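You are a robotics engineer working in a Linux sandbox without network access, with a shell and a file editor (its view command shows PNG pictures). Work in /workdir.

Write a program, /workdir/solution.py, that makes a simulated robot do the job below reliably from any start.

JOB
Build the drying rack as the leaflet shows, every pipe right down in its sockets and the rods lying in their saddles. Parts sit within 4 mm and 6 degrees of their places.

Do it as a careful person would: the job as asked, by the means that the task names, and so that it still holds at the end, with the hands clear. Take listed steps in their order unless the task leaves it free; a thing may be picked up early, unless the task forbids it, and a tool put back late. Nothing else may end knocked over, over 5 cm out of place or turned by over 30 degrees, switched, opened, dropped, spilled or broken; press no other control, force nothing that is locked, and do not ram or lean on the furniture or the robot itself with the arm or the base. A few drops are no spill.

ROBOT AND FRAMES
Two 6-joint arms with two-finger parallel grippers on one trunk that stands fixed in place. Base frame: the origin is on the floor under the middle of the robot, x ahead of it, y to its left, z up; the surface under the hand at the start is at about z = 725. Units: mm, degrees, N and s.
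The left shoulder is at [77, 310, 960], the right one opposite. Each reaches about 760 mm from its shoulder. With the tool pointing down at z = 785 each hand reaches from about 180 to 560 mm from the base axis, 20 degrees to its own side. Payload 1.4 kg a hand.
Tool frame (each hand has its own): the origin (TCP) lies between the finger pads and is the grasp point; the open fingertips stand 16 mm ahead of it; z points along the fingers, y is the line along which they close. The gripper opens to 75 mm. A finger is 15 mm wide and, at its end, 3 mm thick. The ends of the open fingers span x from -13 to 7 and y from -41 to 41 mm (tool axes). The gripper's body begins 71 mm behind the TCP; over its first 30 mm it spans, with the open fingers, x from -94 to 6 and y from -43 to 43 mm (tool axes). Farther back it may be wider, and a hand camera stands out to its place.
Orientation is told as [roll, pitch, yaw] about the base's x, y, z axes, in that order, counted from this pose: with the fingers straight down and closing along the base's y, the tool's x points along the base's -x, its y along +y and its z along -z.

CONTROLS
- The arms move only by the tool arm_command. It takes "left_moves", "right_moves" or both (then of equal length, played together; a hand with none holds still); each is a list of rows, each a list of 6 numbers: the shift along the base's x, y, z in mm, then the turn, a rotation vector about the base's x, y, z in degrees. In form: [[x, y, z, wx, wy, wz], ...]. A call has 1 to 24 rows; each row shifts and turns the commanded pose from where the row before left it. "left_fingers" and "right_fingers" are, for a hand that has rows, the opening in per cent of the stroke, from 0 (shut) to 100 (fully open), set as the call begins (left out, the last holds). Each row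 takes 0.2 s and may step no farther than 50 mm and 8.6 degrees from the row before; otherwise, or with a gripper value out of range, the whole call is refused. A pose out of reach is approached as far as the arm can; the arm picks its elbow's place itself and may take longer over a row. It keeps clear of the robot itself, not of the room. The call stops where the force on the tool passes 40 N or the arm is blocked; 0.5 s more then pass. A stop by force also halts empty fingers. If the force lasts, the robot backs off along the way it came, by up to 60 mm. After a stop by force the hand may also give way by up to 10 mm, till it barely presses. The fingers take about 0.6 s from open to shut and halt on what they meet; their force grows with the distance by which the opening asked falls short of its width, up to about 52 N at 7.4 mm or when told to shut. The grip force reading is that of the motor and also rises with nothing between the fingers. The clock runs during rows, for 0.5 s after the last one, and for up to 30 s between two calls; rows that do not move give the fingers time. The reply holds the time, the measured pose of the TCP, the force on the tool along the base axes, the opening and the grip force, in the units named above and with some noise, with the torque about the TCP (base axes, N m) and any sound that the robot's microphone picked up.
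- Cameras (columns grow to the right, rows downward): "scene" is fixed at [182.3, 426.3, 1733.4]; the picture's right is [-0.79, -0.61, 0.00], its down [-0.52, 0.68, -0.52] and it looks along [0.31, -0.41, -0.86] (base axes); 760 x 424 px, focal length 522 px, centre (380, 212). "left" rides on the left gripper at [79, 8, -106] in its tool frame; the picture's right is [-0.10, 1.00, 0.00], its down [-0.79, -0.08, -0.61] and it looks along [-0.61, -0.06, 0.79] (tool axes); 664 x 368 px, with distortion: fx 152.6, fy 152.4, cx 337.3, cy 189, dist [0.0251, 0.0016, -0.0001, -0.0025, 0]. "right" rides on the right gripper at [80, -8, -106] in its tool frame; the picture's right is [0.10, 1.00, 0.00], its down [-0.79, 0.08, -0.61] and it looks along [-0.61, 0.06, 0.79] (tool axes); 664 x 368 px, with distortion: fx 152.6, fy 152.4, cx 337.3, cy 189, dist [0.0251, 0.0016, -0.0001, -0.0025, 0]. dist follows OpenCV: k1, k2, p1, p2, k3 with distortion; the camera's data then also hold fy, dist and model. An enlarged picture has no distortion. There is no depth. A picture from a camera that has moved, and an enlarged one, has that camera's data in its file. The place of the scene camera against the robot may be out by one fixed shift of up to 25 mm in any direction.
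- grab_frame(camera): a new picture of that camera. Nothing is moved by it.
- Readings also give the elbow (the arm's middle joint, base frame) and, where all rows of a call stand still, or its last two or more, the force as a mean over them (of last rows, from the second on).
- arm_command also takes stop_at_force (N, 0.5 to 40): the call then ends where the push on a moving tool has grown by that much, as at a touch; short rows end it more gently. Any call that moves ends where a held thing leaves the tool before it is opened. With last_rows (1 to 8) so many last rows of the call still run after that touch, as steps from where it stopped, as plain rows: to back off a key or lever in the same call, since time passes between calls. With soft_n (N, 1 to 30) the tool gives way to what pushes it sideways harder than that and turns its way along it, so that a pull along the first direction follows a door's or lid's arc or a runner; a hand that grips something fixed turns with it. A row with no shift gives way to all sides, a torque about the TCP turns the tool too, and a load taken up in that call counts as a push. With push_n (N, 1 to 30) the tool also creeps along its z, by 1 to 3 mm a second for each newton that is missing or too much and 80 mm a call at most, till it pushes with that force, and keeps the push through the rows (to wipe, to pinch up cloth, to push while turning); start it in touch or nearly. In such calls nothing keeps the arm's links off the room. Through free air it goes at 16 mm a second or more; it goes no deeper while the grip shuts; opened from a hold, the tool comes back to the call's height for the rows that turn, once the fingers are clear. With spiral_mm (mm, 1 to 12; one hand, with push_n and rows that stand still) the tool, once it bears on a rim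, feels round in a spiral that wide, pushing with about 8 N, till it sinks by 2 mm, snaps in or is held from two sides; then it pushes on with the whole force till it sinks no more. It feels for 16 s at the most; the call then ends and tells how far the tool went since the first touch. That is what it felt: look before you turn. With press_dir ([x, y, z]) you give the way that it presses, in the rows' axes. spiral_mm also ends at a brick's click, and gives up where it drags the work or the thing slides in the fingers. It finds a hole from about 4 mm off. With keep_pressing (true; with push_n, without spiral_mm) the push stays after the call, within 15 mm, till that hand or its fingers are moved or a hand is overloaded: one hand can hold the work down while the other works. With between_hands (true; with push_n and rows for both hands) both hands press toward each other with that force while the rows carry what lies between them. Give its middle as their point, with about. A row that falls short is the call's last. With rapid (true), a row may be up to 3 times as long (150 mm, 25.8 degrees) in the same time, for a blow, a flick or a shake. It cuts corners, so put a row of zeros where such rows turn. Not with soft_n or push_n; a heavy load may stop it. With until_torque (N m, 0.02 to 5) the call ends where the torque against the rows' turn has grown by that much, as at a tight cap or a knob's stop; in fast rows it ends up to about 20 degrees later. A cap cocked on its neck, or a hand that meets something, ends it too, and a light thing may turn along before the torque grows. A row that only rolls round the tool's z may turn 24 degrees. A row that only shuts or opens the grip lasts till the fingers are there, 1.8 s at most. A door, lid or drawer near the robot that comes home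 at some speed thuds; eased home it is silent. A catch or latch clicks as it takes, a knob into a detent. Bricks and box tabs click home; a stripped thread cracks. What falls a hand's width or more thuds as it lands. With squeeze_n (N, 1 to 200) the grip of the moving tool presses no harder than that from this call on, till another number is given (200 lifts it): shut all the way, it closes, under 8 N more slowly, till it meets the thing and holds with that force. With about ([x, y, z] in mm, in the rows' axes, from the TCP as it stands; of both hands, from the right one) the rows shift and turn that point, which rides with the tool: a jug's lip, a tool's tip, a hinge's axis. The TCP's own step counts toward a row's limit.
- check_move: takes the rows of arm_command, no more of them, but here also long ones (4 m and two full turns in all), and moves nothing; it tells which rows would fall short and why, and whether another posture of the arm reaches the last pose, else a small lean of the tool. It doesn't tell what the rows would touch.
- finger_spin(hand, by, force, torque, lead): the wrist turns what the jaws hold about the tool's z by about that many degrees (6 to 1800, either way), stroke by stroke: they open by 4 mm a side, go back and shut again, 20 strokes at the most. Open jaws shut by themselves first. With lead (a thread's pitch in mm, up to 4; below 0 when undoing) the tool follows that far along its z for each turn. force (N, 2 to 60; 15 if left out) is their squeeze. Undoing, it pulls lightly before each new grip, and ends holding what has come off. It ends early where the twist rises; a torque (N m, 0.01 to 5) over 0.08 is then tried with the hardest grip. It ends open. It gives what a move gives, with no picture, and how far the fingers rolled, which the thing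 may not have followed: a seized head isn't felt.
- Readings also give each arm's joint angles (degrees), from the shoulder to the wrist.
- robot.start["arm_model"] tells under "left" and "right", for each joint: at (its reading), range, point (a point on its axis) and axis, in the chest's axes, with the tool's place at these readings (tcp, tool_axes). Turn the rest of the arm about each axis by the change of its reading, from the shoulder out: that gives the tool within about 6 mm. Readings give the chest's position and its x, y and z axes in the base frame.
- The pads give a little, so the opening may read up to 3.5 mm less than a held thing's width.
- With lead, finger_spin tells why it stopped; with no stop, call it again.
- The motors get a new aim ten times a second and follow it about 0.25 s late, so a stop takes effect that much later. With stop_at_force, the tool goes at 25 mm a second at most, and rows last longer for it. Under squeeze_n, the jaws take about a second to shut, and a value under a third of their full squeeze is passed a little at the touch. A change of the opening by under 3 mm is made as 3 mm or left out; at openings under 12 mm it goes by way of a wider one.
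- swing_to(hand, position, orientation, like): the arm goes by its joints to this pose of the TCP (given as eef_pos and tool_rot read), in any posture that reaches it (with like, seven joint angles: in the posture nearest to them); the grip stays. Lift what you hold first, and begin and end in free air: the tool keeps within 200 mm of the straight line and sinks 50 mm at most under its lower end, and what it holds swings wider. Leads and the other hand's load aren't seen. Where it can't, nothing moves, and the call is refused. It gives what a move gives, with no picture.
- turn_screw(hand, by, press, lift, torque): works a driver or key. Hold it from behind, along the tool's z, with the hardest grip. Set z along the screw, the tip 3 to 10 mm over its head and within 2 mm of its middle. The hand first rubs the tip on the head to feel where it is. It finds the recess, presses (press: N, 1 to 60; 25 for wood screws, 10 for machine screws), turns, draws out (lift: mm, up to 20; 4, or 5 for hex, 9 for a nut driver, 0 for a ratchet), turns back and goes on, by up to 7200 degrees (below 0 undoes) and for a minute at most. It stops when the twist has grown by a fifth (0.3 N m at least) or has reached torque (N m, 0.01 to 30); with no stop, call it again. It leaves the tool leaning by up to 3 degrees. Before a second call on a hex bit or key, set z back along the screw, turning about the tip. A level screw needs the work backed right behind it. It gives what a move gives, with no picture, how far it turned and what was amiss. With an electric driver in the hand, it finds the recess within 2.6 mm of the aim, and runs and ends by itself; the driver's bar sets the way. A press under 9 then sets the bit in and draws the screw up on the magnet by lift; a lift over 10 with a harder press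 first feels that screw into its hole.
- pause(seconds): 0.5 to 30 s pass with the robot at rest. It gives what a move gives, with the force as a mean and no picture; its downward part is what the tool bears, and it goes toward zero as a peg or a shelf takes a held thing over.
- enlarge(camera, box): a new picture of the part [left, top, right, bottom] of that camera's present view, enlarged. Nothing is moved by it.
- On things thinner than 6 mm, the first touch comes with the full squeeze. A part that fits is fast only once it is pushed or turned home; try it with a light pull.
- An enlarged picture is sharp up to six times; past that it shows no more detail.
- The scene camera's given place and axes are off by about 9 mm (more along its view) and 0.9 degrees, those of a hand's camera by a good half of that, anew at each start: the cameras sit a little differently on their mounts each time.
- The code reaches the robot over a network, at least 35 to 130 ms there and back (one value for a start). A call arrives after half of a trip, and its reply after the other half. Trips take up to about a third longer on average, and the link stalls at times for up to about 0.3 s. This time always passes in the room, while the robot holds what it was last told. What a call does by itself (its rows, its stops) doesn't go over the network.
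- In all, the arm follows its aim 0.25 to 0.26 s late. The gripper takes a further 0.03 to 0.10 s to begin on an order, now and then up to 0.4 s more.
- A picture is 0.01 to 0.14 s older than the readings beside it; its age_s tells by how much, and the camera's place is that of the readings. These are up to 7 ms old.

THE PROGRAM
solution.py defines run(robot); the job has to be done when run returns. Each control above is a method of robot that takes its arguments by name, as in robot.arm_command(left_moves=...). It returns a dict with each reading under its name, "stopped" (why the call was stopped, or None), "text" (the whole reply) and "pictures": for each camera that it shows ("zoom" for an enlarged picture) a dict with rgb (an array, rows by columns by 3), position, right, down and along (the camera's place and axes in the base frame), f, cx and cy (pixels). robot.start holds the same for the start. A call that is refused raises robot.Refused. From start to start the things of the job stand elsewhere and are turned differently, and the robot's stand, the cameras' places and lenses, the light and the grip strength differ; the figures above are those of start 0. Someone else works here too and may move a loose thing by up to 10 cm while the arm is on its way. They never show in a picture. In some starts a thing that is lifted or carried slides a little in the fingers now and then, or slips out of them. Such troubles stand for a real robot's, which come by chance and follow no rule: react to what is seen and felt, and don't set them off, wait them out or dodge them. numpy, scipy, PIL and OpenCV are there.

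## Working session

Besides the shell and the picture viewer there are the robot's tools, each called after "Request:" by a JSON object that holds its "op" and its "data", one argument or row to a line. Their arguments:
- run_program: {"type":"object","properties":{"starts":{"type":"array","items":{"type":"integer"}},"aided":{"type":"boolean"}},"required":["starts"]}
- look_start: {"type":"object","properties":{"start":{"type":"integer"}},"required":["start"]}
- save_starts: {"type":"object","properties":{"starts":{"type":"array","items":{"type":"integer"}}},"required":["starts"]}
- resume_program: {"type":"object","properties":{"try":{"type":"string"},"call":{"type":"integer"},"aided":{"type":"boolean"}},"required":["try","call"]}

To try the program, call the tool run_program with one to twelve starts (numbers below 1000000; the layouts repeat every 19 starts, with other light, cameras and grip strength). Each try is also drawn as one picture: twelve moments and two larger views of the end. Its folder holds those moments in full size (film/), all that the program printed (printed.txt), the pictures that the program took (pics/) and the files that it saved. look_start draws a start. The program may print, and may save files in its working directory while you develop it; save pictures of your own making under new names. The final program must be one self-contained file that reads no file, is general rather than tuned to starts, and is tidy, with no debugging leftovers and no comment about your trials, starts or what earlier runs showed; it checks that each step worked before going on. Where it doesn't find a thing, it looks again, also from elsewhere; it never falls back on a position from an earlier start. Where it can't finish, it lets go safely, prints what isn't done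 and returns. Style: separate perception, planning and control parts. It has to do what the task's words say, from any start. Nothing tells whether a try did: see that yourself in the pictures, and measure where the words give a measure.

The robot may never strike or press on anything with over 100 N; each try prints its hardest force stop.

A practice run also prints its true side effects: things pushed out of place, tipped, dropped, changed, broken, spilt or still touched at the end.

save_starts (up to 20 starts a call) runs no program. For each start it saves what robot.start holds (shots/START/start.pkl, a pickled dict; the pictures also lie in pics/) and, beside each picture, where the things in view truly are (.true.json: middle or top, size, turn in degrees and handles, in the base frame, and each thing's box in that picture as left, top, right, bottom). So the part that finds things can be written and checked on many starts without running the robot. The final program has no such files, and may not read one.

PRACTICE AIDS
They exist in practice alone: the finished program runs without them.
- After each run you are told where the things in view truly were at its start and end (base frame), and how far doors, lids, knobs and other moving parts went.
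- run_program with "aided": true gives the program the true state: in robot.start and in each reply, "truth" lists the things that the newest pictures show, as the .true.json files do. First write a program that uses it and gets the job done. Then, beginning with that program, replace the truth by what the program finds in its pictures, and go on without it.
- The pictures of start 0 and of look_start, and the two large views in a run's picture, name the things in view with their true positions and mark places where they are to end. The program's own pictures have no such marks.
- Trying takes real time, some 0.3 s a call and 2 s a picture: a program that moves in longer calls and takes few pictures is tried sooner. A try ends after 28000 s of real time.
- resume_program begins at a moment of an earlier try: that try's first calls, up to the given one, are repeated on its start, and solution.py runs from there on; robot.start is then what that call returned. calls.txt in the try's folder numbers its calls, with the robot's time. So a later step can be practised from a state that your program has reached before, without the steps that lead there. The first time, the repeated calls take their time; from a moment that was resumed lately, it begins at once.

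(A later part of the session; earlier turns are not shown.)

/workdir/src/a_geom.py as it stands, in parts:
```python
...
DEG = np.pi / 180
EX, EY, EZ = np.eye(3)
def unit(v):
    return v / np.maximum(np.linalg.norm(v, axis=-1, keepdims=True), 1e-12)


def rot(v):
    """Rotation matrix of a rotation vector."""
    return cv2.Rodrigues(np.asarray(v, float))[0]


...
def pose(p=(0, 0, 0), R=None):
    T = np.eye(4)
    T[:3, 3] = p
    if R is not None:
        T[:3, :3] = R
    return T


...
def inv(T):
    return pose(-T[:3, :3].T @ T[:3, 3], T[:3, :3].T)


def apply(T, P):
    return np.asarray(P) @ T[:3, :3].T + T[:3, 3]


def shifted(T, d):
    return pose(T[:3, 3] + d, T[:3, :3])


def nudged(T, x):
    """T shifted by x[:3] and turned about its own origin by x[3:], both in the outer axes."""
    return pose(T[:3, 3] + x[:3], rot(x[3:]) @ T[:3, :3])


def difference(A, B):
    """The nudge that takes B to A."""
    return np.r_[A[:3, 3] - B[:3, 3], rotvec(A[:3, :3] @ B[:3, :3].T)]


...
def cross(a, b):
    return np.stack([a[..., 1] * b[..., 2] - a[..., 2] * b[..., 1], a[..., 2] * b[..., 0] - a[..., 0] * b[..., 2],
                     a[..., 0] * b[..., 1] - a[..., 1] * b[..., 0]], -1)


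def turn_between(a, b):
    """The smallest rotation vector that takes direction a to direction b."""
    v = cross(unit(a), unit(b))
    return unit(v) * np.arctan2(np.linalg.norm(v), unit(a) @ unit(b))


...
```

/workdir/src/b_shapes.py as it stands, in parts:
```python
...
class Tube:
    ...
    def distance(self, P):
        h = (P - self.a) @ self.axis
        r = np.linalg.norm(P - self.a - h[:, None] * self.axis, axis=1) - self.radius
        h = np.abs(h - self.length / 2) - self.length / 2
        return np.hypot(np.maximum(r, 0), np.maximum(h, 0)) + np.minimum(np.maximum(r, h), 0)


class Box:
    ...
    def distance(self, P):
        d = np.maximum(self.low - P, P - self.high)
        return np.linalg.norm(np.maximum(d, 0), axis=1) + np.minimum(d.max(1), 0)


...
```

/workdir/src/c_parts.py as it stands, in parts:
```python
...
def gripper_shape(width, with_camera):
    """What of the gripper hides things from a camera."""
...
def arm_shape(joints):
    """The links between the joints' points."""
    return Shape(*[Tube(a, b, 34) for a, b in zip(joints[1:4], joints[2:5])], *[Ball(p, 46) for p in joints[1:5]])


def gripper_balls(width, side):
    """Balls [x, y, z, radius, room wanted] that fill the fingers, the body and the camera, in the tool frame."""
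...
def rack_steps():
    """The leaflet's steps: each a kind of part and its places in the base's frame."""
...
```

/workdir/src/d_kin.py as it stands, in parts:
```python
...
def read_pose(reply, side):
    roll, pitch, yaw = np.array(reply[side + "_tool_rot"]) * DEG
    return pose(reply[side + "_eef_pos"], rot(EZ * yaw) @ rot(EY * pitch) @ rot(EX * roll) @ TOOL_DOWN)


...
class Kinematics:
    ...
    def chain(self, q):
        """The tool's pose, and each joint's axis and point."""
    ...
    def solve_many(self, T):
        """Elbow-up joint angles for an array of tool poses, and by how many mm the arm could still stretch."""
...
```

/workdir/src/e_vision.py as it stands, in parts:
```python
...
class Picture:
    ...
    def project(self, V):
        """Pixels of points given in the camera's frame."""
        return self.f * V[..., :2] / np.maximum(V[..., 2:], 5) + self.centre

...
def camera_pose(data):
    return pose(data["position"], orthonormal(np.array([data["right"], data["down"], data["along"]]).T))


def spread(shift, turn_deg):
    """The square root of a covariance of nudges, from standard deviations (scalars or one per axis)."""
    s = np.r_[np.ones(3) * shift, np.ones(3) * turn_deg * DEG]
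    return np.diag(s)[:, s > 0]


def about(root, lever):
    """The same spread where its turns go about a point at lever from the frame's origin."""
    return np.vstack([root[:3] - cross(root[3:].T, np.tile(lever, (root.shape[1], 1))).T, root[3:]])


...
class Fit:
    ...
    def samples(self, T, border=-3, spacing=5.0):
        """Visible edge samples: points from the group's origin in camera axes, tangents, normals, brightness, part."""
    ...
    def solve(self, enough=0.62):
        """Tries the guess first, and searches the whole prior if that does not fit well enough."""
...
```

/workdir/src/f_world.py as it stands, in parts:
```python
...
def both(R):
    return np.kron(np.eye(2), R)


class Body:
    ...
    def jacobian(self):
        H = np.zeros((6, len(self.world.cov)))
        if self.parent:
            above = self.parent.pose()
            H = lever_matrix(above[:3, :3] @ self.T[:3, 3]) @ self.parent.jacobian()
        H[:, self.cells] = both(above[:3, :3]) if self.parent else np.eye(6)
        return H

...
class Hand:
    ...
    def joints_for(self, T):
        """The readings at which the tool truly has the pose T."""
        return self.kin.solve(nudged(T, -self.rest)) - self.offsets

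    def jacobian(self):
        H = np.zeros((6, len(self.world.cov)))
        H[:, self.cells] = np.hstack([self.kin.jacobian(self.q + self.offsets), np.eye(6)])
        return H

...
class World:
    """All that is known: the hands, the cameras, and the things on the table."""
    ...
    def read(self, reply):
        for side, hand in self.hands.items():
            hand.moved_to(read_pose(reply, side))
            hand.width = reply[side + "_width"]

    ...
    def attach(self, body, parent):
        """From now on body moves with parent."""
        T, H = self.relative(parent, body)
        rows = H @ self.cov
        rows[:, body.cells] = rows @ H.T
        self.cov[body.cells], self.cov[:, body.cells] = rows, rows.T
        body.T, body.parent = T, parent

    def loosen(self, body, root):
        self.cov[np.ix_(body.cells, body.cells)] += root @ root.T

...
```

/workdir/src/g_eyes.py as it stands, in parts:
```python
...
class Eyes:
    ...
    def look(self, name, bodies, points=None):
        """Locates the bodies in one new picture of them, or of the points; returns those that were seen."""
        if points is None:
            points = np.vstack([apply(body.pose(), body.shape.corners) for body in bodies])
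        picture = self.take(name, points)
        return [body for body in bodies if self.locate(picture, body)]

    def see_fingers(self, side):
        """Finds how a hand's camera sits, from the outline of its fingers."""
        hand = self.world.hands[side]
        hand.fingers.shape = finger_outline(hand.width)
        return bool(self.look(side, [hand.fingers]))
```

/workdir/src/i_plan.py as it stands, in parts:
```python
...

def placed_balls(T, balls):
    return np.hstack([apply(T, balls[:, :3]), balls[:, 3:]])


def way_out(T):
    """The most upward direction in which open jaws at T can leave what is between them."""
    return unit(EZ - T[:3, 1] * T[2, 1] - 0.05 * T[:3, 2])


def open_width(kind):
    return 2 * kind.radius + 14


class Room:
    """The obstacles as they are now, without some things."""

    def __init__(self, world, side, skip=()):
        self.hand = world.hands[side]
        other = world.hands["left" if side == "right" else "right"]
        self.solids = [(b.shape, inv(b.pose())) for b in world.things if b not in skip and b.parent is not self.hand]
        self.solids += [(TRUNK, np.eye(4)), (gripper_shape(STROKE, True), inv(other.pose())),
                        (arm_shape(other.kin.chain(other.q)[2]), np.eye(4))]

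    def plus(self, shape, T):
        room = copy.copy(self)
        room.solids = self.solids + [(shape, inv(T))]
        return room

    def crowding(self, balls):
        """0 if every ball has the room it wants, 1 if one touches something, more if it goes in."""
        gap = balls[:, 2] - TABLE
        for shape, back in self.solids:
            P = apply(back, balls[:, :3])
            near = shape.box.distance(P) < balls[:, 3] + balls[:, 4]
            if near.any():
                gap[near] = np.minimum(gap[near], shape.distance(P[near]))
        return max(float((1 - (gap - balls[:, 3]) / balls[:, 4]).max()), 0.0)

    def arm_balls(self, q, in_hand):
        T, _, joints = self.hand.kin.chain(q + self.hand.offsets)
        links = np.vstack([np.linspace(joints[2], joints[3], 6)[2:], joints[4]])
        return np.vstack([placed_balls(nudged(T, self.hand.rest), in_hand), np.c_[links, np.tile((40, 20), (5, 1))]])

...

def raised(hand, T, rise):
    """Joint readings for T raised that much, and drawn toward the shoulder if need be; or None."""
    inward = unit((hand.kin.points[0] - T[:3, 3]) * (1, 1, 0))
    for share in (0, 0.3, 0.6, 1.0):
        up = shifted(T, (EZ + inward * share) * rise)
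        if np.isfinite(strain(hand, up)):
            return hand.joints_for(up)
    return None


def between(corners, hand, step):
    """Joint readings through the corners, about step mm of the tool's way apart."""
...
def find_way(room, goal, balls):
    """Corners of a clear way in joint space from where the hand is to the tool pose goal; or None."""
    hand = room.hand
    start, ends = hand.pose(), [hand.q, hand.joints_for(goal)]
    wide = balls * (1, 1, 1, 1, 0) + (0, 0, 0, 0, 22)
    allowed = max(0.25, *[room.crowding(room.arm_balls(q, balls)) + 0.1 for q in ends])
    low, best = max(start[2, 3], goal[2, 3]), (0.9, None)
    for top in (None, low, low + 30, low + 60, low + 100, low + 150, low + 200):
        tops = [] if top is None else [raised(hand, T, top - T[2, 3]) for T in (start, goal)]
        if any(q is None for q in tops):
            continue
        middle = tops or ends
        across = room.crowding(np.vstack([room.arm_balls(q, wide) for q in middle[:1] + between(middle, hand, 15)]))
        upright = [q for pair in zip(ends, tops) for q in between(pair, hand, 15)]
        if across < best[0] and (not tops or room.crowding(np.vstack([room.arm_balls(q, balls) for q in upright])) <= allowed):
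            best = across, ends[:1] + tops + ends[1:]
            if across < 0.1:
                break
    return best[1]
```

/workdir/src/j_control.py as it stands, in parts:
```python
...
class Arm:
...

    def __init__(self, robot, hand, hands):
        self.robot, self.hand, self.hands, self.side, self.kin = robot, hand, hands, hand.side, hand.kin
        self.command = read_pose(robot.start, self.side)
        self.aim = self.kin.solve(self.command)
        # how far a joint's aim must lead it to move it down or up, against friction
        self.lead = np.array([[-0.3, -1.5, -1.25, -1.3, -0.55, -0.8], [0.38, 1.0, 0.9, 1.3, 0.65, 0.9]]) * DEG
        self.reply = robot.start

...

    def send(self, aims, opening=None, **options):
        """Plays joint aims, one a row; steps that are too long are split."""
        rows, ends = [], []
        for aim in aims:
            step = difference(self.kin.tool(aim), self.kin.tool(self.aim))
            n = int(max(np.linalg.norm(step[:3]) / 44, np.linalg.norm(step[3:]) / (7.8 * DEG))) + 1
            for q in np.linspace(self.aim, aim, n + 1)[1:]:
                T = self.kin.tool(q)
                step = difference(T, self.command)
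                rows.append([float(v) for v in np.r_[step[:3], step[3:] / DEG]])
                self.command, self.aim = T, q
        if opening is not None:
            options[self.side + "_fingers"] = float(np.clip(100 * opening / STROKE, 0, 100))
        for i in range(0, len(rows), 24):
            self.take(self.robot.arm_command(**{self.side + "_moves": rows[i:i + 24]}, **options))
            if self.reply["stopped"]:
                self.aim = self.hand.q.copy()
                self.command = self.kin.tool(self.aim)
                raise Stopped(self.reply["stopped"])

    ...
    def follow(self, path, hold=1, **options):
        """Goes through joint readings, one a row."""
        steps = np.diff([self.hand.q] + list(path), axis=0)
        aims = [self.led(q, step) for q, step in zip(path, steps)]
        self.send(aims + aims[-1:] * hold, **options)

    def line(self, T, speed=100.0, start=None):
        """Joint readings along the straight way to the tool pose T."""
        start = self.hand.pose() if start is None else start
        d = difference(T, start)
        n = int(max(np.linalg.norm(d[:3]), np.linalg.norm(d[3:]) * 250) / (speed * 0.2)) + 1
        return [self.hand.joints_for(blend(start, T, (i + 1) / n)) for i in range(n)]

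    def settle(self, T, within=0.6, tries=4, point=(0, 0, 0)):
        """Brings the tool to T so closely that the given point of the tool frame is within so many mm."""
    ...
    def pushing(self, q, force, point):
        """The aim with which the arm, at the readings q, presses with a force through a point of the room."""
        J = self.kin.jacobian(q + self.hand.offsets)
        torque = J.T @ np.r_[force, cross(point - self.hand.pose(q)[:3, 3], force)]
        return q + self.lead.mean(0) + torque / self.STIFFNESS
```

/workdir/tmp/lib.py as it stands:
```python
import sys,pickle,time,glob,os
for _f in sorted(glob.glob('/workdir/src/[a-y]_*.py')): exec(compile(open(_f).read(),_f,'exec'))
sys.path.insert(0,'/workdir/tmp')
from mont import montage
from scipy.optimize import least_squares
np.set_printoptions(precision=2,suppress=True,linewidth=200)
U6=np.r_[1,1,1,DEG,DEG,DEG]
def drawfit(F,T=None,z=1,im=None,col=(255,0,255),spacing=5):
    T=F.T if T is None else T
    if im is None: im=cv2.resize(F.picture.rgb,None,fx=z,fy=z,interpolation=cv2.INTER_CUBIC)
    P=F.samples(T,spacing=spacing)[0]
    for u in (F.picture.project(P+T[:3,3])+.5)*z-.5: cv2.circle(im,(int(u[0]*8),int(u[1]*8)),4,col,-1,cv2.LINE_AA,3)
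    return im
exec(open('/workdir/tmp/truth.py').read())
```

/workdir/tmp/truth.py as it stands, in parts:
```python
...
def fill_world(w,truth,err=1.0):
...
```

```bash
cd /workdir; python3 - <<'EOF'
p='src/i_plan.py'; s=open(p).read()
a=s.index("def placed_balls"); b=s.index("def raised(")
s=s[:a]+'''def placed_balls(T, balls):
    """The balls as they lie for each of the poses T."""
    P = balls[:, :3] @ np.swapaxes(T[..., :3, :3], -1, -2) + T[..., None, :3, 3]
    return np.concatenate([P, np.broadcast_to(balls[:, 3:], P.shape[:-1] + (2,))], -1)


def slid(T, directions, distances):
    """For each of the poses T, that pose shifted along its direction by each of the distances."""
    out = np.repeat(T[:, None], len(distances), 1)
    out[..., :3, 3] += np.reshape(directions, (-1, 1, 3)) * np.array(distances)[:, None]
    return out


def way_out(T):
    """The most upward direction in which open jaws at T can leave what is between them."""
    return unit(EZ - T[..., :3, 1] * T[..., 2:3, 1] - 0.05 * T[..., :3, 2])


def open_width(kind):
    return 2 * kind.radius + 14


class Room:
    """The obstacles for one hand as they are now, without some things."""

    def __init__(self, world, side, skip=()):
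        self.hand = world.hands[side]
        other = world.hands["left" if side == "right" else "right"]
        self.solids = [(b.shape, inv(b.pose())) for b in world.things if b not in skip and b.parent is not self.hand]
        self.solids += [(TRUNK, np.eye(4)), (gripper_shape(STROKE, True), inv(other.pose())),
                        (arm_shape(other.kin.chain(other.q)[2]), np.eye(4))]

    def plus(self, shape, T):
        room = copy.copy(self)
        room.solids = self.solids + [(shape, inv(T))]
        return room

    def crowding(self, balls):
        """For each ball: 0 if it has the room it wants, 1 if it touches something, more if it goes in."""
        flat = balls.reshape(-1, 5)
        centres, reach, gap = flat[:, :3], flat[:, 3] + flat[:, 4], flat[:, 2] - TABLE
        columns = np.ascontiguousarray(centres.T)
        for shape, back in self.solids:
            corners = apply(inv(back), shape.corners)
            near = np.flatnonzero(columns[2] - reach < corners[:, 2].max())
            for k in (0, 1):
                near = near[(columns[k, near] + reach[near] > corners[:, k].min())
                            & (columns[k, near] - reach[near] < corners[:, k].max())]
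            if len(near):
                gap[near] = np.minimum(gap[near], shape.distance(apply(back, centres[near])))
        return np.maximum((reach - gap) / flat[:, 4], 0).reshape(balls.shape[:-1])

    def along(self, path, in_hand):
        """The worst crowding of the arm, and of the balls in its tool frame, at these joint readings."""
        balls = []
        for q in path:
            T, _, joints = self.hand.kin.chain(q + self.hand.offsets)
            links = np.vstack([np.linspace(joints[2], joints[3], 6)[2:], joints[4]])
            balls += [placed_balls(nudged(T, self.hand.rest), in_hand), np.c_[links, np.tile((40, 20), (5, 1))]]
        return float(self.crowding(np.vstack(balls)).max())


def strain(hand, T):
    """A cost for each of the tool poses T that grows toward the arm's limits, and is infinite beyond them."""
    q, stretch = hand.kin.solve_many(T)
    q = q - hand.offsets
    free = np.minimum(q - hand.kin.limits[:, 0], hand.kin.limits[:, 1] - q) / DEG - (0, 0, 20, 0, 10, 0)
    cost = (np.clip(1 - free / (20, 15, 35, 15, 40, 25), 0, None) ** 2).sum(-1) * 3
    return np.where((free.min(-1) > 3) & (stretch > 1), cost, np.inf)


@functools.cache
def grips_of(kind):
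    """Poses of the tool in the part's frame at which nothing but the pads touches the part, and their costs."""
    rows = list(itertools.product(kind.spots, range(0, 360, 10), [0] if kind.spins else range(0, 360, 10), (1, 8)))
    grips = np.array([pose((0, 0, spot), rot(EZ * spin * DEG) @ rot(EY * tilt * DEG)) @ pose((3, 0, -depth))
                      for spot, tilt, spin, depth in rows])
    spot, _, _, depth = np.array(rows).T
    costs = 0.06 * depth + (np.maximum(20 - (kind.half - spot), 0) / 8 if kind in (LONG, SHORT) else spot / 30)
    balls = gripper_balls(2 * kind.radius, "left")
    fine = np.array([(kind.shape.distance(P[:, :3]) - balls[:, 3] > np.where(balls[:, 2] > -60, -0.2, 8)).all()
                     for P in placed_balls(grips, balls)])
    return grips[fine], costs[fine]


class Station:
    """The ways in which one hand can hold a part at one pose, with a cost for each grip and twin."""

    def __init__(self, room, kind, T):
        self.bare, self.room, self.kind = room, room.plus(kind.shape, T), kind
        self.tools = T @ kind.twins[None] @ grips_of(kind)[0][:, None]
        lean = np.arccos(np.clip(-self.tools[..., 2, 2], -1, 1))
        self.costs = strain(room.hand, self.tools) + (lean / (50 * DEG)) ** 2 + 2 * self.tools[..., 2, 1] ** 2
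        self.checked = np.isinf(self.costs)

    def check(self, grips, twins):
        """Adds the cost of crowding on the way in and out, and on the way up with the part."""
        T, hand = self.tools[grips, twins], self.room.hand
        ways, lifted = slid(T, way_out(T), (0, 12, 28, 50)), slid(T, EZ, (15, 35))
        crowding = np.where(np.isinf(strain(hand, ways[:, -1]) + strain(hand, lifted[:, -1])), np.inf, 0)
        wide, shut = [gripper_balls(width, hand.side) for width in (open_width(self.kind), 2 * self.kind.radius)]
        for room, poses, balls in ((self.room, ways[:, :1], wide), (self.room, ways[:, 1:], wide), (self.bare, lifted, shut)):
            left = crowding < 0.85
            if left.any():
                crowding[left] = np.maximum(crowding[left], room.crowding(placed_balls(poses[left], balls)).max((1, 2)))
        self.costs[grips, twins] += np.where(crowding < 0.85, 5 * crowding ** 2, np.inf)
        self.checked[grips, twins] = True


def best_grip(stations, limit=np.inf):
    """The cheapest grip that serves at all stations: its cost and the tool's pose at each; or None."""
    own = grips_of(stations[0].kind)[1]
    while True:
        least = np.array([s.costs.min(1) for s in stations])
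        total = own + least.sum(0)
        grip = total.argmin()
        if total[grip] >= limit:
            return None
        twins = [s.costs[grip].argmin() for s in stations]
        if all(s.checked[grip, twin] for s, twin in zip(stations, twins)):
            return total[grip], [s.tools[grip, twin] for s, twin in zip(stations, twins)]
        for k, s in enumerate(stations):
            if not s.checked[grip, twins[k]]:
                others = own + np.delete(least, k, 0).sum(0)
                totals = np.where(s.checked, np.inf, s.costs + others[:, None]).ravel()
                batch = np.argsort(totals)[:80]
                s.check(*np.unravel_index(batch[np.isfinite(totals[batch])], s.costs.shape))


'''+s[b:]
s=s.replace("room.crowding(room.arm_balls(q, balls)) + 0.1 for q in ends])","room.along([q], balls) + 0.1 for q in ends])")
s=s.replace("room.crowding(np.vstack([room.arm_balls(q, wide) for q in middle[:1] + between(middle, hand, 15)]))","room.along(middle[:1] + between(middle, hand, 15), wide)")
s=s.replace("room.crowding(np.vstack([room.arm_balls(q, balls) for q in upright])) <= allowed","room.along(upright, balls) <= allowed")
open(p,'w').write(s)
EOF
sed -i '1s/.*/import copy\nimport functools/' src/a_geom.py
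cd tmp; time python3 t3.py 0 | cut -c1-130
```

```text
start 0 [531. -54. 725.] -154
   long  r  3.0 lean 60 ytilt   0 q[41 70 51 -1 91  1] | lean 60 ytilt   0 q[ 28  65  58   5 125  24] 1.1
   long  l  0.9 lean 30 ytilt   0 q[ 11  51  77  24 100  19] | lean 30 ytilt   0 q[23 64 50 36 89 -1] 0.9
   long  l  1.3 lean 40 ytilt   0 q[  4  61  61  24  68 -29] | lean 40 ytilt   0 q[50 63 56 21 87 -3] 0.5
   long  l  1.3 lean 40 ytilt   0 q[ 10  62  59  23  71 -24] | lean 40 ytilt   0 q[ 37  41  93  27  54 -61] 0.3
   tee r l  2.8 lean 51 ytilt  10 q[-24  47 108 -14  54 -49] | lean 51 ytilt  10 q[ 23  63  48  23  65 -35] 2.5
   tee r l  1.0 lean 20 ytilt   0 q[-1 46 97 18 93  8] | lean 20 ytilt   0 q[ 47  55  51  55  84 -16] 0.1
   rod r  1.1 lean 20 ytilt   0 q[  6  42 102  17  92   4] | lean 22 ytilt -10 q[ 27  54  48  58 100  -3] 1.0
   rod r  1.1 lean 20 ytilt   0 q[  0  42 102  16  90  -1] | lean 22 ytilt  10 q[29 54 48 58 82  6] 0.6
   short r  2.2 lean 50 ytilt   0 q[ 55  66  63  12 123  33] | lean 50 ytilt   0 q[19 59 49 23 85 -4] 1.5
   short l  1.3 lean 40 ytilt   0 q[ 20  30 119   3 119  42] | lean 40 ytilt   0 q[ 21  48  57  35  82 -10] 0.5
   short l  2.1 lean 50 ytilt   0 q[  1  39 112 -10  55 -36] | lean 50 ytilt   0 q[ 46  51  59  24  69 -19] 0.4
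   short l  0.9 lean 10 ytilt   0 q[ 9 58 63 59 80 89] | lean 10 ytilt   0 q[ 37  41  65  71  80 103] 0.3
   elbow rail NONE 2.6
   elbow r  1.0 lean 22 ytilt -10 q[-27  63  62  35  81 -50] | lean 22 ytilt -10 q[ 25  21  84  65  70 -91] 0.1
   rod r  1.4 lean 30 ytilt   0 q[ -6  37 114  -1  87  -6] | lean 31 ytilt -10 q[27 41 52 56 99 -5] 0.2
real	0m13.689s
user	0m12.517s
sys	0m0.404s
```

```bash
cd /workdir; python3 - <<'EOF'
p='src/j_control.py'; s=open(p).read()
a=s.index("    def __init__(self, robot, hand, hands)"); b=s.index("    def send(")
s=s[:a]+'''    def __init__(self, robot, hand):
        self.robot, self.hand, self.side, self.kin = robot, hand, hand.side, hand.kin
        self.command = read_pose(robot.start, self.side)
        self.aim = self.kin.solve(self.command)
        # how far a joint's aim must lead it to move it down or up, against friction
        self.lead = np.array([[-0.3, -1.5, -1.25, -1.3, -0.55, -0.8], [0.38, 1.0, 0.9, 1.3, 0.65, 0.9]]) * DEG
        self.reply = robot.start

    def take(self, reply):
        self.reply = reply
        self.hand.world.read(reply)

'''+s[b:]
s=s.replace('''    def line(self, T,''','''    def travel(self, corners, speed=170.0, **options):
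        """Goes through corners in joint space, easing off and on."""
        fine = np.array([corners[0]] + between(corners, self.hand, 2.0))
        rows = int(len(fine) * 2.0 / (speed * 0.2) * 1.25) + 2
        t = np.linspace(0, 1, rows + 1)[1:]
        t = t - 0.6 * np.sin(2 * np.pi * t) / (2 * np.pi)
        self.follow(list(fine[np.rint(t * (len(fine) - 1)).astype(int)]), hold=2, **options)

    def line(self, T,''')
open(p,'w').write(s)
p='src/i_plan.py'; s=open(p).read()
s=s.replace('''def raised(''','''def views(room, point, distance, before=()):
    """Clear tool poses from which the hand's camera sees a point, best first; unlike the view directions before."""
    hand, sight = room.hand, np.array([-np.sin(14 * DEG), 0, np.cos(14 * DEG)])
    turns = np.array([rot(EZ * azimuth * DEG) @ rot(-EY * lean * DEG) @ TOOL_DOWN @ rot(EZ * roll * DEG)
                      for azimuth in range(-120, 121, 20) for lean in (0, 15, 30, 45, 60) for roll in (-40, 0, 40)])
    T = np.tile(np.eye(4), (len(turns), 1, 1))
    T[:, :3, :3], T[:, :3, 3] = turns, point - turns @ (sight * distance + hand.camera.T[:3, 3])
    costs = strain(hand, T) + (1 + turns[:, 2, 2]) * 2 + 0.3 * np.abs(hand.kin.solve_many(T)[0] - hand.q).sum(1)
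    for direction in before:
        costs += 4 * np.exp(-((turns @ sight - direction) ** 2).sum(1) / 0.2)
    costs[room.crowding(placed_balls(T, gripper_balls(STROKE, hand.side) + (0, 0, 0, 0, 25))).max(1) > 0] = np.inf
    return [T[i] for i in np.argsort(costs) if np.isfinite(costs[i])]


def raised(''')
open(p,'w').write(s)
EOF
cat > src/k_job.py <<'EOF'
class Failed(Exception):
    """A step did not work out."""


class Builder:
    def __init__(self, robot):
        self.robot, self.world = robot, World(robot.start)
        self.eyes = Eyes(robot, self.world)
        self.arms = {side: Arm(robot, hand) for side, hand in self.world.hands.items()}

    def held(self, arm):
        return next((b for b in self.world.things if b.parent is arm.hand), None)

    def go(self, arm, T, **options):
        balls, part = gripper_balls(options.get("opening", arm.hand.width), arm.side), self.held(arm)
        if part:
            balls = np.vstack([balls, placed_balls(part.T, part.kind.balls)])
        corners = find_way(Room(self.world, arm.side), T, balls)
        if corners is None:
            raise Failed("no clear way")
        arm.travel(corners, **options)

    def park(self, arm):
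        s = 1 if arm.side == "left" else -1
        self.go(arm, pose((300, s * 460, 1040), rot(EZ * s * 35 * DEG) @ rot(-EY * 10 * DEG) @ TOOL_DOWN))

    def calibrate(self, arm):
        base, before = self.world.base, []
        for k in range(3):
            T = views(Room(self.world, arm.side), base.pose()[:3, 3], 400 - 40 * k, before)[0]
            self.go(arm, T, opening=(75, 35, 35)[k])
            before.append(unit(base.pose()[:3, 3] - arm.hand.camera.pose()[:3, 3]))
            self.eyes.see_fingers(arm.side)
            self.eyes.look(arm.side, [base])

    def pick(self, arm, part, T):
        hand, kind = arm.hand, part.kind
        grip = inv(part.pose()) @ T
        for up in (50, 15, 0):
            T = part.pose() @ grip
            T = shifted(T, way_out(T) * up)
            if up == 50:
                self.go(arm, T, opening=open_width(kind))
            else:
                arm.follow(arm.line(T, 50), hold=2)
            self.eyes.look(arm.side, [part])
        arm.settle(part.pose() @ grip)
        arm.grip(0, rows=6)
        self.take_hold(hand, part)
        arm.follow(arm.line(shifted(hand.pose(), EZ * 35), 40), hold=2)
        self.eyes.look(arm.side, [part])

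    def take_hold(self, hand, part):
        """The jaws have squared the part up between them."""
        T = inv(hand.pose()) @ part.pose()
        point = T[:3, 3] - T[:3, 2] * (T[:3, 3] @ T[:3, 2])
        axis = unit(T[:3, 2] * (1, 0, 1))
        R = rot(turn_between(T[:3, 2], axis))
        T = pose(point * (1, 0, 1) + R @ (T[:3, 3] - point), R @ T[:3, :3])
        turns = [np.r_[0, 0, 0, EY * 2 * DEG], np.r_[0, 0, 0, cross(EY, axis) * 0.4 * DEG]]
        turns += [np.r_[0, 0, 0, axis * 3 * DEG]] * (not part.kind.spins)
        self.world.put(part, hand, T, np.hstack([spread((1.2, 0.25, 1.2), 0), about(np.array(turns).T, point - T[:3, 3])]))


EOF
cat > tmp/dev.py <<'EOF'
import pickle, time as _time
np.set_printoptions(precision=2,suppress=True,linewidth=220)
U6=np.r_[1,1,1,DEG,DEG,DEG]
_fit=Eyes.fit; _take=Eyes.take; _PICS=[]
def _name(w,b): return b.kind.name if b.kind else 'base' if b is w.base else 'fingers' if isinstance(b.parent,Hand) else 'other'
def _flush():
    while _PICS:
        p=_PICS.pop(); cv2.imwrite(f'v{p.n:03d}.jpg',p.im[...,::-1],[cv2.IMWRITE_JPEG_QUALITY,85])
_N=[0]
def take(self,*a,**k):
    _flush(); p=_take(self,*a,**k); _N[0]+=1; p.n=_N[0]; p.im=p.rgb.copy(); _PICS.append(p); return p
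def fit(self,picture,body,*a,**k):
    t=_time.process_time(); f=_fit(self,picture,body,*a,**k)
    for T,col in ((f.guess,(255,255,0)),(f.T,(255,0,255))):
        P=f.samples(T,spacing=7)[0]
        for u in picture.project(P+T[:3,3]): cv2.circle(picture.im,(int(u[0]*8),int(u[1]*8)),5,col,-1,cv2.LINE_AA,3)
    C=self.world.cameras[picture.name].pose(); d=both(C[:3,:3])@difference(f.T,f.guess)/U6
    print(f'   v{picture.n} {picture.name} f{picture.f:.0f} {_name(self.world,body)} s{f.score:.2f} n{f.count} z{np.linalg.norm(f.z):.1f} d{d} {_time.process_time()-t:.1f}s')
    return f
Eyes.fit=fit; Eyes.take=take
EOF
cat > tmp/exp1.py <<'EOF'
def row(arm,tag=''):
    r=arm.reply;s=arm.side
    LOG.append(dict(tag=tag,aim=arm.aim.copy(),q=arm.hand.q.copy(),F=np.r_[r[s+'_force'],r[s+'_torque']],J=arm.kin.jacobian(arm.hand.q)))
    return f"F{np.array(r[s+'_force'])} dq{(arm.aim-arm.hand.q)/DEG} w{r[s+'_width']}"
LOG=[]
def run(robot):
    B=Builder(robot);w=B.world;fill_world(w,robot.start['truth'])
    L,R=B.arms['left'],B.arms['right']
    r=robot.enlarge(camera='left',box=[300,100,400,250]);print(r.keys(),r['pictures']['zoom']['rgb'].shape,r['text'][:300])
    print(inv(read_pose(robot.start,'left'))@camera_pose(r['pictures']['zoom']),L.hand.read_mount)
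    B.park(R);B.eyes.look('scene',[w.base])
    B.calibrate(L);print('offsets',L.hand.offsets/DEG,difference(L.hand.camera.T,L.hand.read_mount)/U6)
    places=sorted(rack_steps()[0][1],key=lambda p:-(w.base.T@p)[0,3])
    try:
      for k,place in enumerate(places[:3]):
        best=None
        for b in [b for b in w.things if b.kind is LONG and b.parent is None]:
            room=Room(w,'left',[b]);r=best_grip([Station(room,LONG,b.pose()),Station(room,LONG,w.base.T@place)],best[0] if best else np.inf)
            if r:best=(r[0],r[1],b)
        c,(A,Z),part=best;print('PLAN',c,'lean',np.degrees(np.arccos(-Z[2,2])),inv(A)@part.pose()[:,3])
        goal=inv(w.base.pose())@Z@inv(A)@part.pose()
        B.pick(L,part,A);print('picked',row(L),part.T[:3,3])
        tool=lambda up: shifted(w.base.pose()@goal@inv(part.T),EZ*up)
        err=lambda: np.r_[apply(inv(w.base.pose())@part.pose(),EZ*-57.5*np.sign(goal[2,2]))-place[:3,3]+EZ*57.5,np.degrees((inv(w.base.pose())@part.pose())[:2,2])]
        B.go(L,tool(45));B.eyes.look('left',[w.base,part]);print('err',err())
        sock=lambda:np.vstack([apply(w.base.pose(),place[:3,3]+np.array([[-40,-40,-57],[40,40,-57]])),apply(part.pose(),LONG.shape.corners)])
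        L.follow(L.line(tool(24),40),hold=2);print('err',err());B.eyes.look('left',[w.base,part],sock());B.eyes.look('scene',[w.base,part],sock());print('err',err())
        for i in range(3):
            L.settle(tool(23),tries=1,within=.2);print('settled',err(),row(L))
        B.eyes.look('left',[w.base,part],sock());print('err',err())
        if k==0:
            for up in (21,19,17,14,10,6,2,-2,-6,-10):
                L.follow([L.hand.joints_for(tool(up))],hold=2);print(up,'err',err(),row(L,'a'))
        elif k==1:
            L.follow(L.line(tool(15),10),hold=2);print('err',err(),row(L,'b'))
            for F in (5,10,15,20,25,30):
                L.send([L.pushing(L.hand.q,-EZ*F,part.pose()[:3,3])]*4);print(F,'err',err(),row(L,'b'))
        else:
            r=robot.arm_command(left_moves=[[0]*6]*6,push_n=20,spiral_mm=4,press_dir=[0,0,-1]);L.take(r);print(r['text']);print('err',err(),row(L))
        print(L.reply['text'][-300:])
        B.eyes.look('left',[w.base,part],sock());print('err',err())
        L.take(robot.swing_to(hand='left',position=L.reply['left_eef_pos'],orientation=L.reply['left_tool_rot'])) if k==2 else None
        if k==2: L.aim=L.hand.q.copy();L.command=L.kin.tool(L.aim)
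        L.send([L.hand.q+L.lead.mean(0)]*3);print('relaxed',err(),row(L))
        L.grip(35);w.attach(part,w.base);w.loosen(part,spread(2,(2,2,0)))
        T=L.hand.pose();L.follow(L.line(shifted(T,way_out(T)*50),50),hold=2)
        B.eyes.look('left',[w.base,part]);print('final',err())
        print([ (t['name'],t['centre'],t['tilt']) for t in robot.grab_frame(camera='scene')['truth'] if t['name'] in('long pipe','drying rack base')])
    finally:
        _flush();pickle.dump(LOG,open('log.pkl','wb'))
EOF
cat > build.sh <<'EOF'
#!/bin/bash
# build.sh [extra files]: concatenates the parts into solution.py
cd /workdir; cat src/[a-y]_*.py "$@" > solution.py; python3 -m py_compile solution.py && wc -l solution.py
EOF
chmod +x build.sh; ./build.sh tmp/truth.py tmp/dev.py tmp/exp1.py
```

```text
1357 solution.py
```

Request:
{"op": "run_program", "data": {
  "starts": [9],
  "aided": true
}}

```text
start 9: the program ran to its end; ended at 172 s after 119 calls; force stops 0; side effects: none; picture: runs/006_start9/film.png
truly, at the start (base frame, mm): drying rack base middle [483.0, 98.0, 745.0], turned -80.0 degrees; long pipe middle [480.0, 388.0, 794.0], turned -88.0 degrees; long pipe middle [482.0, 332.0, 794.0], turned -88.0 degrees; long pipe middle [540.0, 390.0, 794.0], turned -88.0 degrees; long pipe middle [542.0, 334.0, 794.0], turned -88.0 degrees; tee rail middle [258.0, 374.0, 750.0], turned 9.0 degrees; drying rod middle [480.0, -102.0, 748.0], turned 0.0 degrees; tee rail middle [472.0, 465.0, 750.0], turned 83.0 degrees; drying rod middle [480.0, -142.0, 748.0], turned 0.0 degrees; short pipe middle [360.0, 383.0, 779.0], turned -88.0 degrees; short pipe middle [362.0, 327.0, 779.0], turned -88.0 degrees; short pipe middle [420.0, 386.0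, 779.0], turned -88.0 degrees; short pipe middle [422.0, 330.0, 779.0], turned -88.0 degrees; elbow rail middle [471.0, -312.0, 750.0], turned 63.0 degrees; drying rod middle [480.0, -182.0, 748.0], turned 0.0 degrees; elbow rail middle [485.0, -433.0, 750.0], turned -75.0 degrees
truly, at the end (base frame, mm): drying rack base middle [483.0, 98.0, 745.0], turned -80.0 degrees; long pipe middle [583.0, -7.0, 802.0], turned 160.0 degrees; long pipe middle [541.0, 230.0, 802.0], turned 161.0 degrees; long pipe middle [426.0, -35.0, 802.0], turned -147.0 degrees; long pipe middle [542.0, 334.0, 794.0], turned -88.0 degrees; tee rail middle [258.0, 374.0, 750.0], turned 9.0 degrees; drying rod middle [480.0, -102.0, 748.0], turned 0.0 degrees; tee rail middle [472.0, 465.0, 750.0], turned 83.0 degrees; drying rod middle [480.0, -142.0, 748.0], turned 0.0 degrees; short pipe middle [360.0, 383.0, 779.0], turned -88.0 degrees; short pipe middle [362.0, 327.0, 779.0], turned -88.0 degrees; short pipe middle [420.0, 386.0, 779.0], turned -88.0 degrees; short pipe middle [422.0, 330.0, 779.0], turned -88.0 degrees; elbow rail middle [471.0, -312.0, 750.0], turned 63.0 degrees; drying rod middle [480.0, -182.0, 748.0], turned 0.0 degrees; elbow rail middle [485.0, -433.0, 750.0], turned -75.0 degrees
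ttled [ 0.54 -0.49 22.01 -0.07 -0.05] F[ 0.  -0.1 -0.5] dq[ 0.04 -0.11 -1.19 -0.07  0.57  0.54] w20.2
settled [-0.68 -0.98 20.01  0.05  0.14] F[ 0.2 -1.   0.5] dq[-0.12  1.19 -1.82  1.    0.19  0.03] w20.2
settled [-0.69 -1.58 19.91  0.19  0.11] F[-0.4  1.2  0. ] dq[ 0.    1.2  -1.94  1.08  0.56  0.59] w20.2
   v35 left f497 base s0.84 n113 z2.0 d[-0.27 -0.7   0.79 -0.08 -0.04 -0.18] 0.1s
   v35 left f497 long pipe s0.50 n116 z0.6 d[ 0.17  0.13  0.19 -0.04  0.05  0.  ] 0.2s
err [-0.8  -0.31 19.71  0.16  0.09]
time_s: 165.8
left_eef_pos: [426.4, -32.1, 825.6]
left_tool_rot: [0.3, -0.5, -138.0]
left_force: [-3.5, 1.3, 8.0]
left_mean force: [-1.97, 0.22, 7.21]
left_torque: [0.03, 0.19, 0.0]
left_width: 19.9
left_grasp_force: 55.4
left_joint angles: [47.1, 57.0, 0.0, 55.4, 67.3, 89.5, -90.9]
left_elbow: [224.1, 122.9, 1104.1]
right_eef_pos: [292.5, -457.2, 1042.0]
right_tool_rot: [0.1, -9.3, -36.0]
right_force: [1.3, 0.3, 0.3]
right_mean force: [0.15, -0.12, 0.07]
right_torque: [-0.03, 0.02, 0.03]
right_width: 75.0
right_grasp_force: 0.2
right_joint angles: [-34.2, 4.5, 0.0, 84.7, 81.4, 90.2, 1.7]
right_elbow: [93.9, -322.8, 1223.1]
left joints allow a turn about the tool's z of: [20.0, -50.0]
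the left tool went since the first touch: [0.6, 0.4, -0.1]
chest position: [0.1, -0.1, 959.9]
chest axes: [[1.0, 0.0, 0.0001], [0.0, 1.0, 0.0], [-0.0001, 0.0, 1.0]]
err [-0.01  0.77 -0.27  0.03 -0.54] F[-3.5  1.3  8. ] dq[-0.11  0.68 -5.65  5.82  0.07 -0.03] w19.9
4.2, 4.5, 0.0, 84.7, 81.4, 90.2, 1.7]
right_elbow: [93.9, -322.8, 1223.1]
left joints allow a turn about the tool's z of: [20.0, -50.0]
the left tool went since the first touch: [0.6, 0.4, -0.1]
chest position: [0.1, -0.1, 959.9]
chest axes: [[1.0, 0.0, 0.0001], [0.0, 1.0, 0.0], [-0.0001, 0.0, 1.0]]
   v36 left f529 base s0.83 n125 z1.2 d[ 0.21 -0.47 -0.53 -0.05 -0.03 -0.1 ] 0.1s
   v36 left f529 long pipe s0.35 n96 z2.0 d[-0.17 -0.07 -0.63  0.02  0.16  0.  ] 0.2s
err [-0.31  1.64  0.12  0.   -0.6 ]
relaxed [ 0.62  0.16  4.33 -0.01 -0.6 ] F[ 0.9 -0.7  0.1] dq[ 0.04 -0.1   0.05 -0.36  0.09 -0.09] w19.9
   v37 left f217 base s0.69 n123 z2.3 d[-2.2   0.08 -0.03  0.02  0.19  0.06] 0.1s
   v37 left f217 long pipe s0.65 n66 z0.8 d[ 1.04  0.47 -0.55 -0.63  0.8   0.  ] 0.1s
final [ 0.25  0.62  2.98 -0.41  0.27]
[('drying rack base', [483.0, 98.0, 745.0], 0), ('long pipe', [583.0, -7.0, 802.0], 0), ('long pipe', [541.0, 230.0, 802.0], 0), ('long pipe', [426.0, -35.0, 802.0], 0), ('long pipe', [542.0, 334.0, 794.0], 0)]
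```

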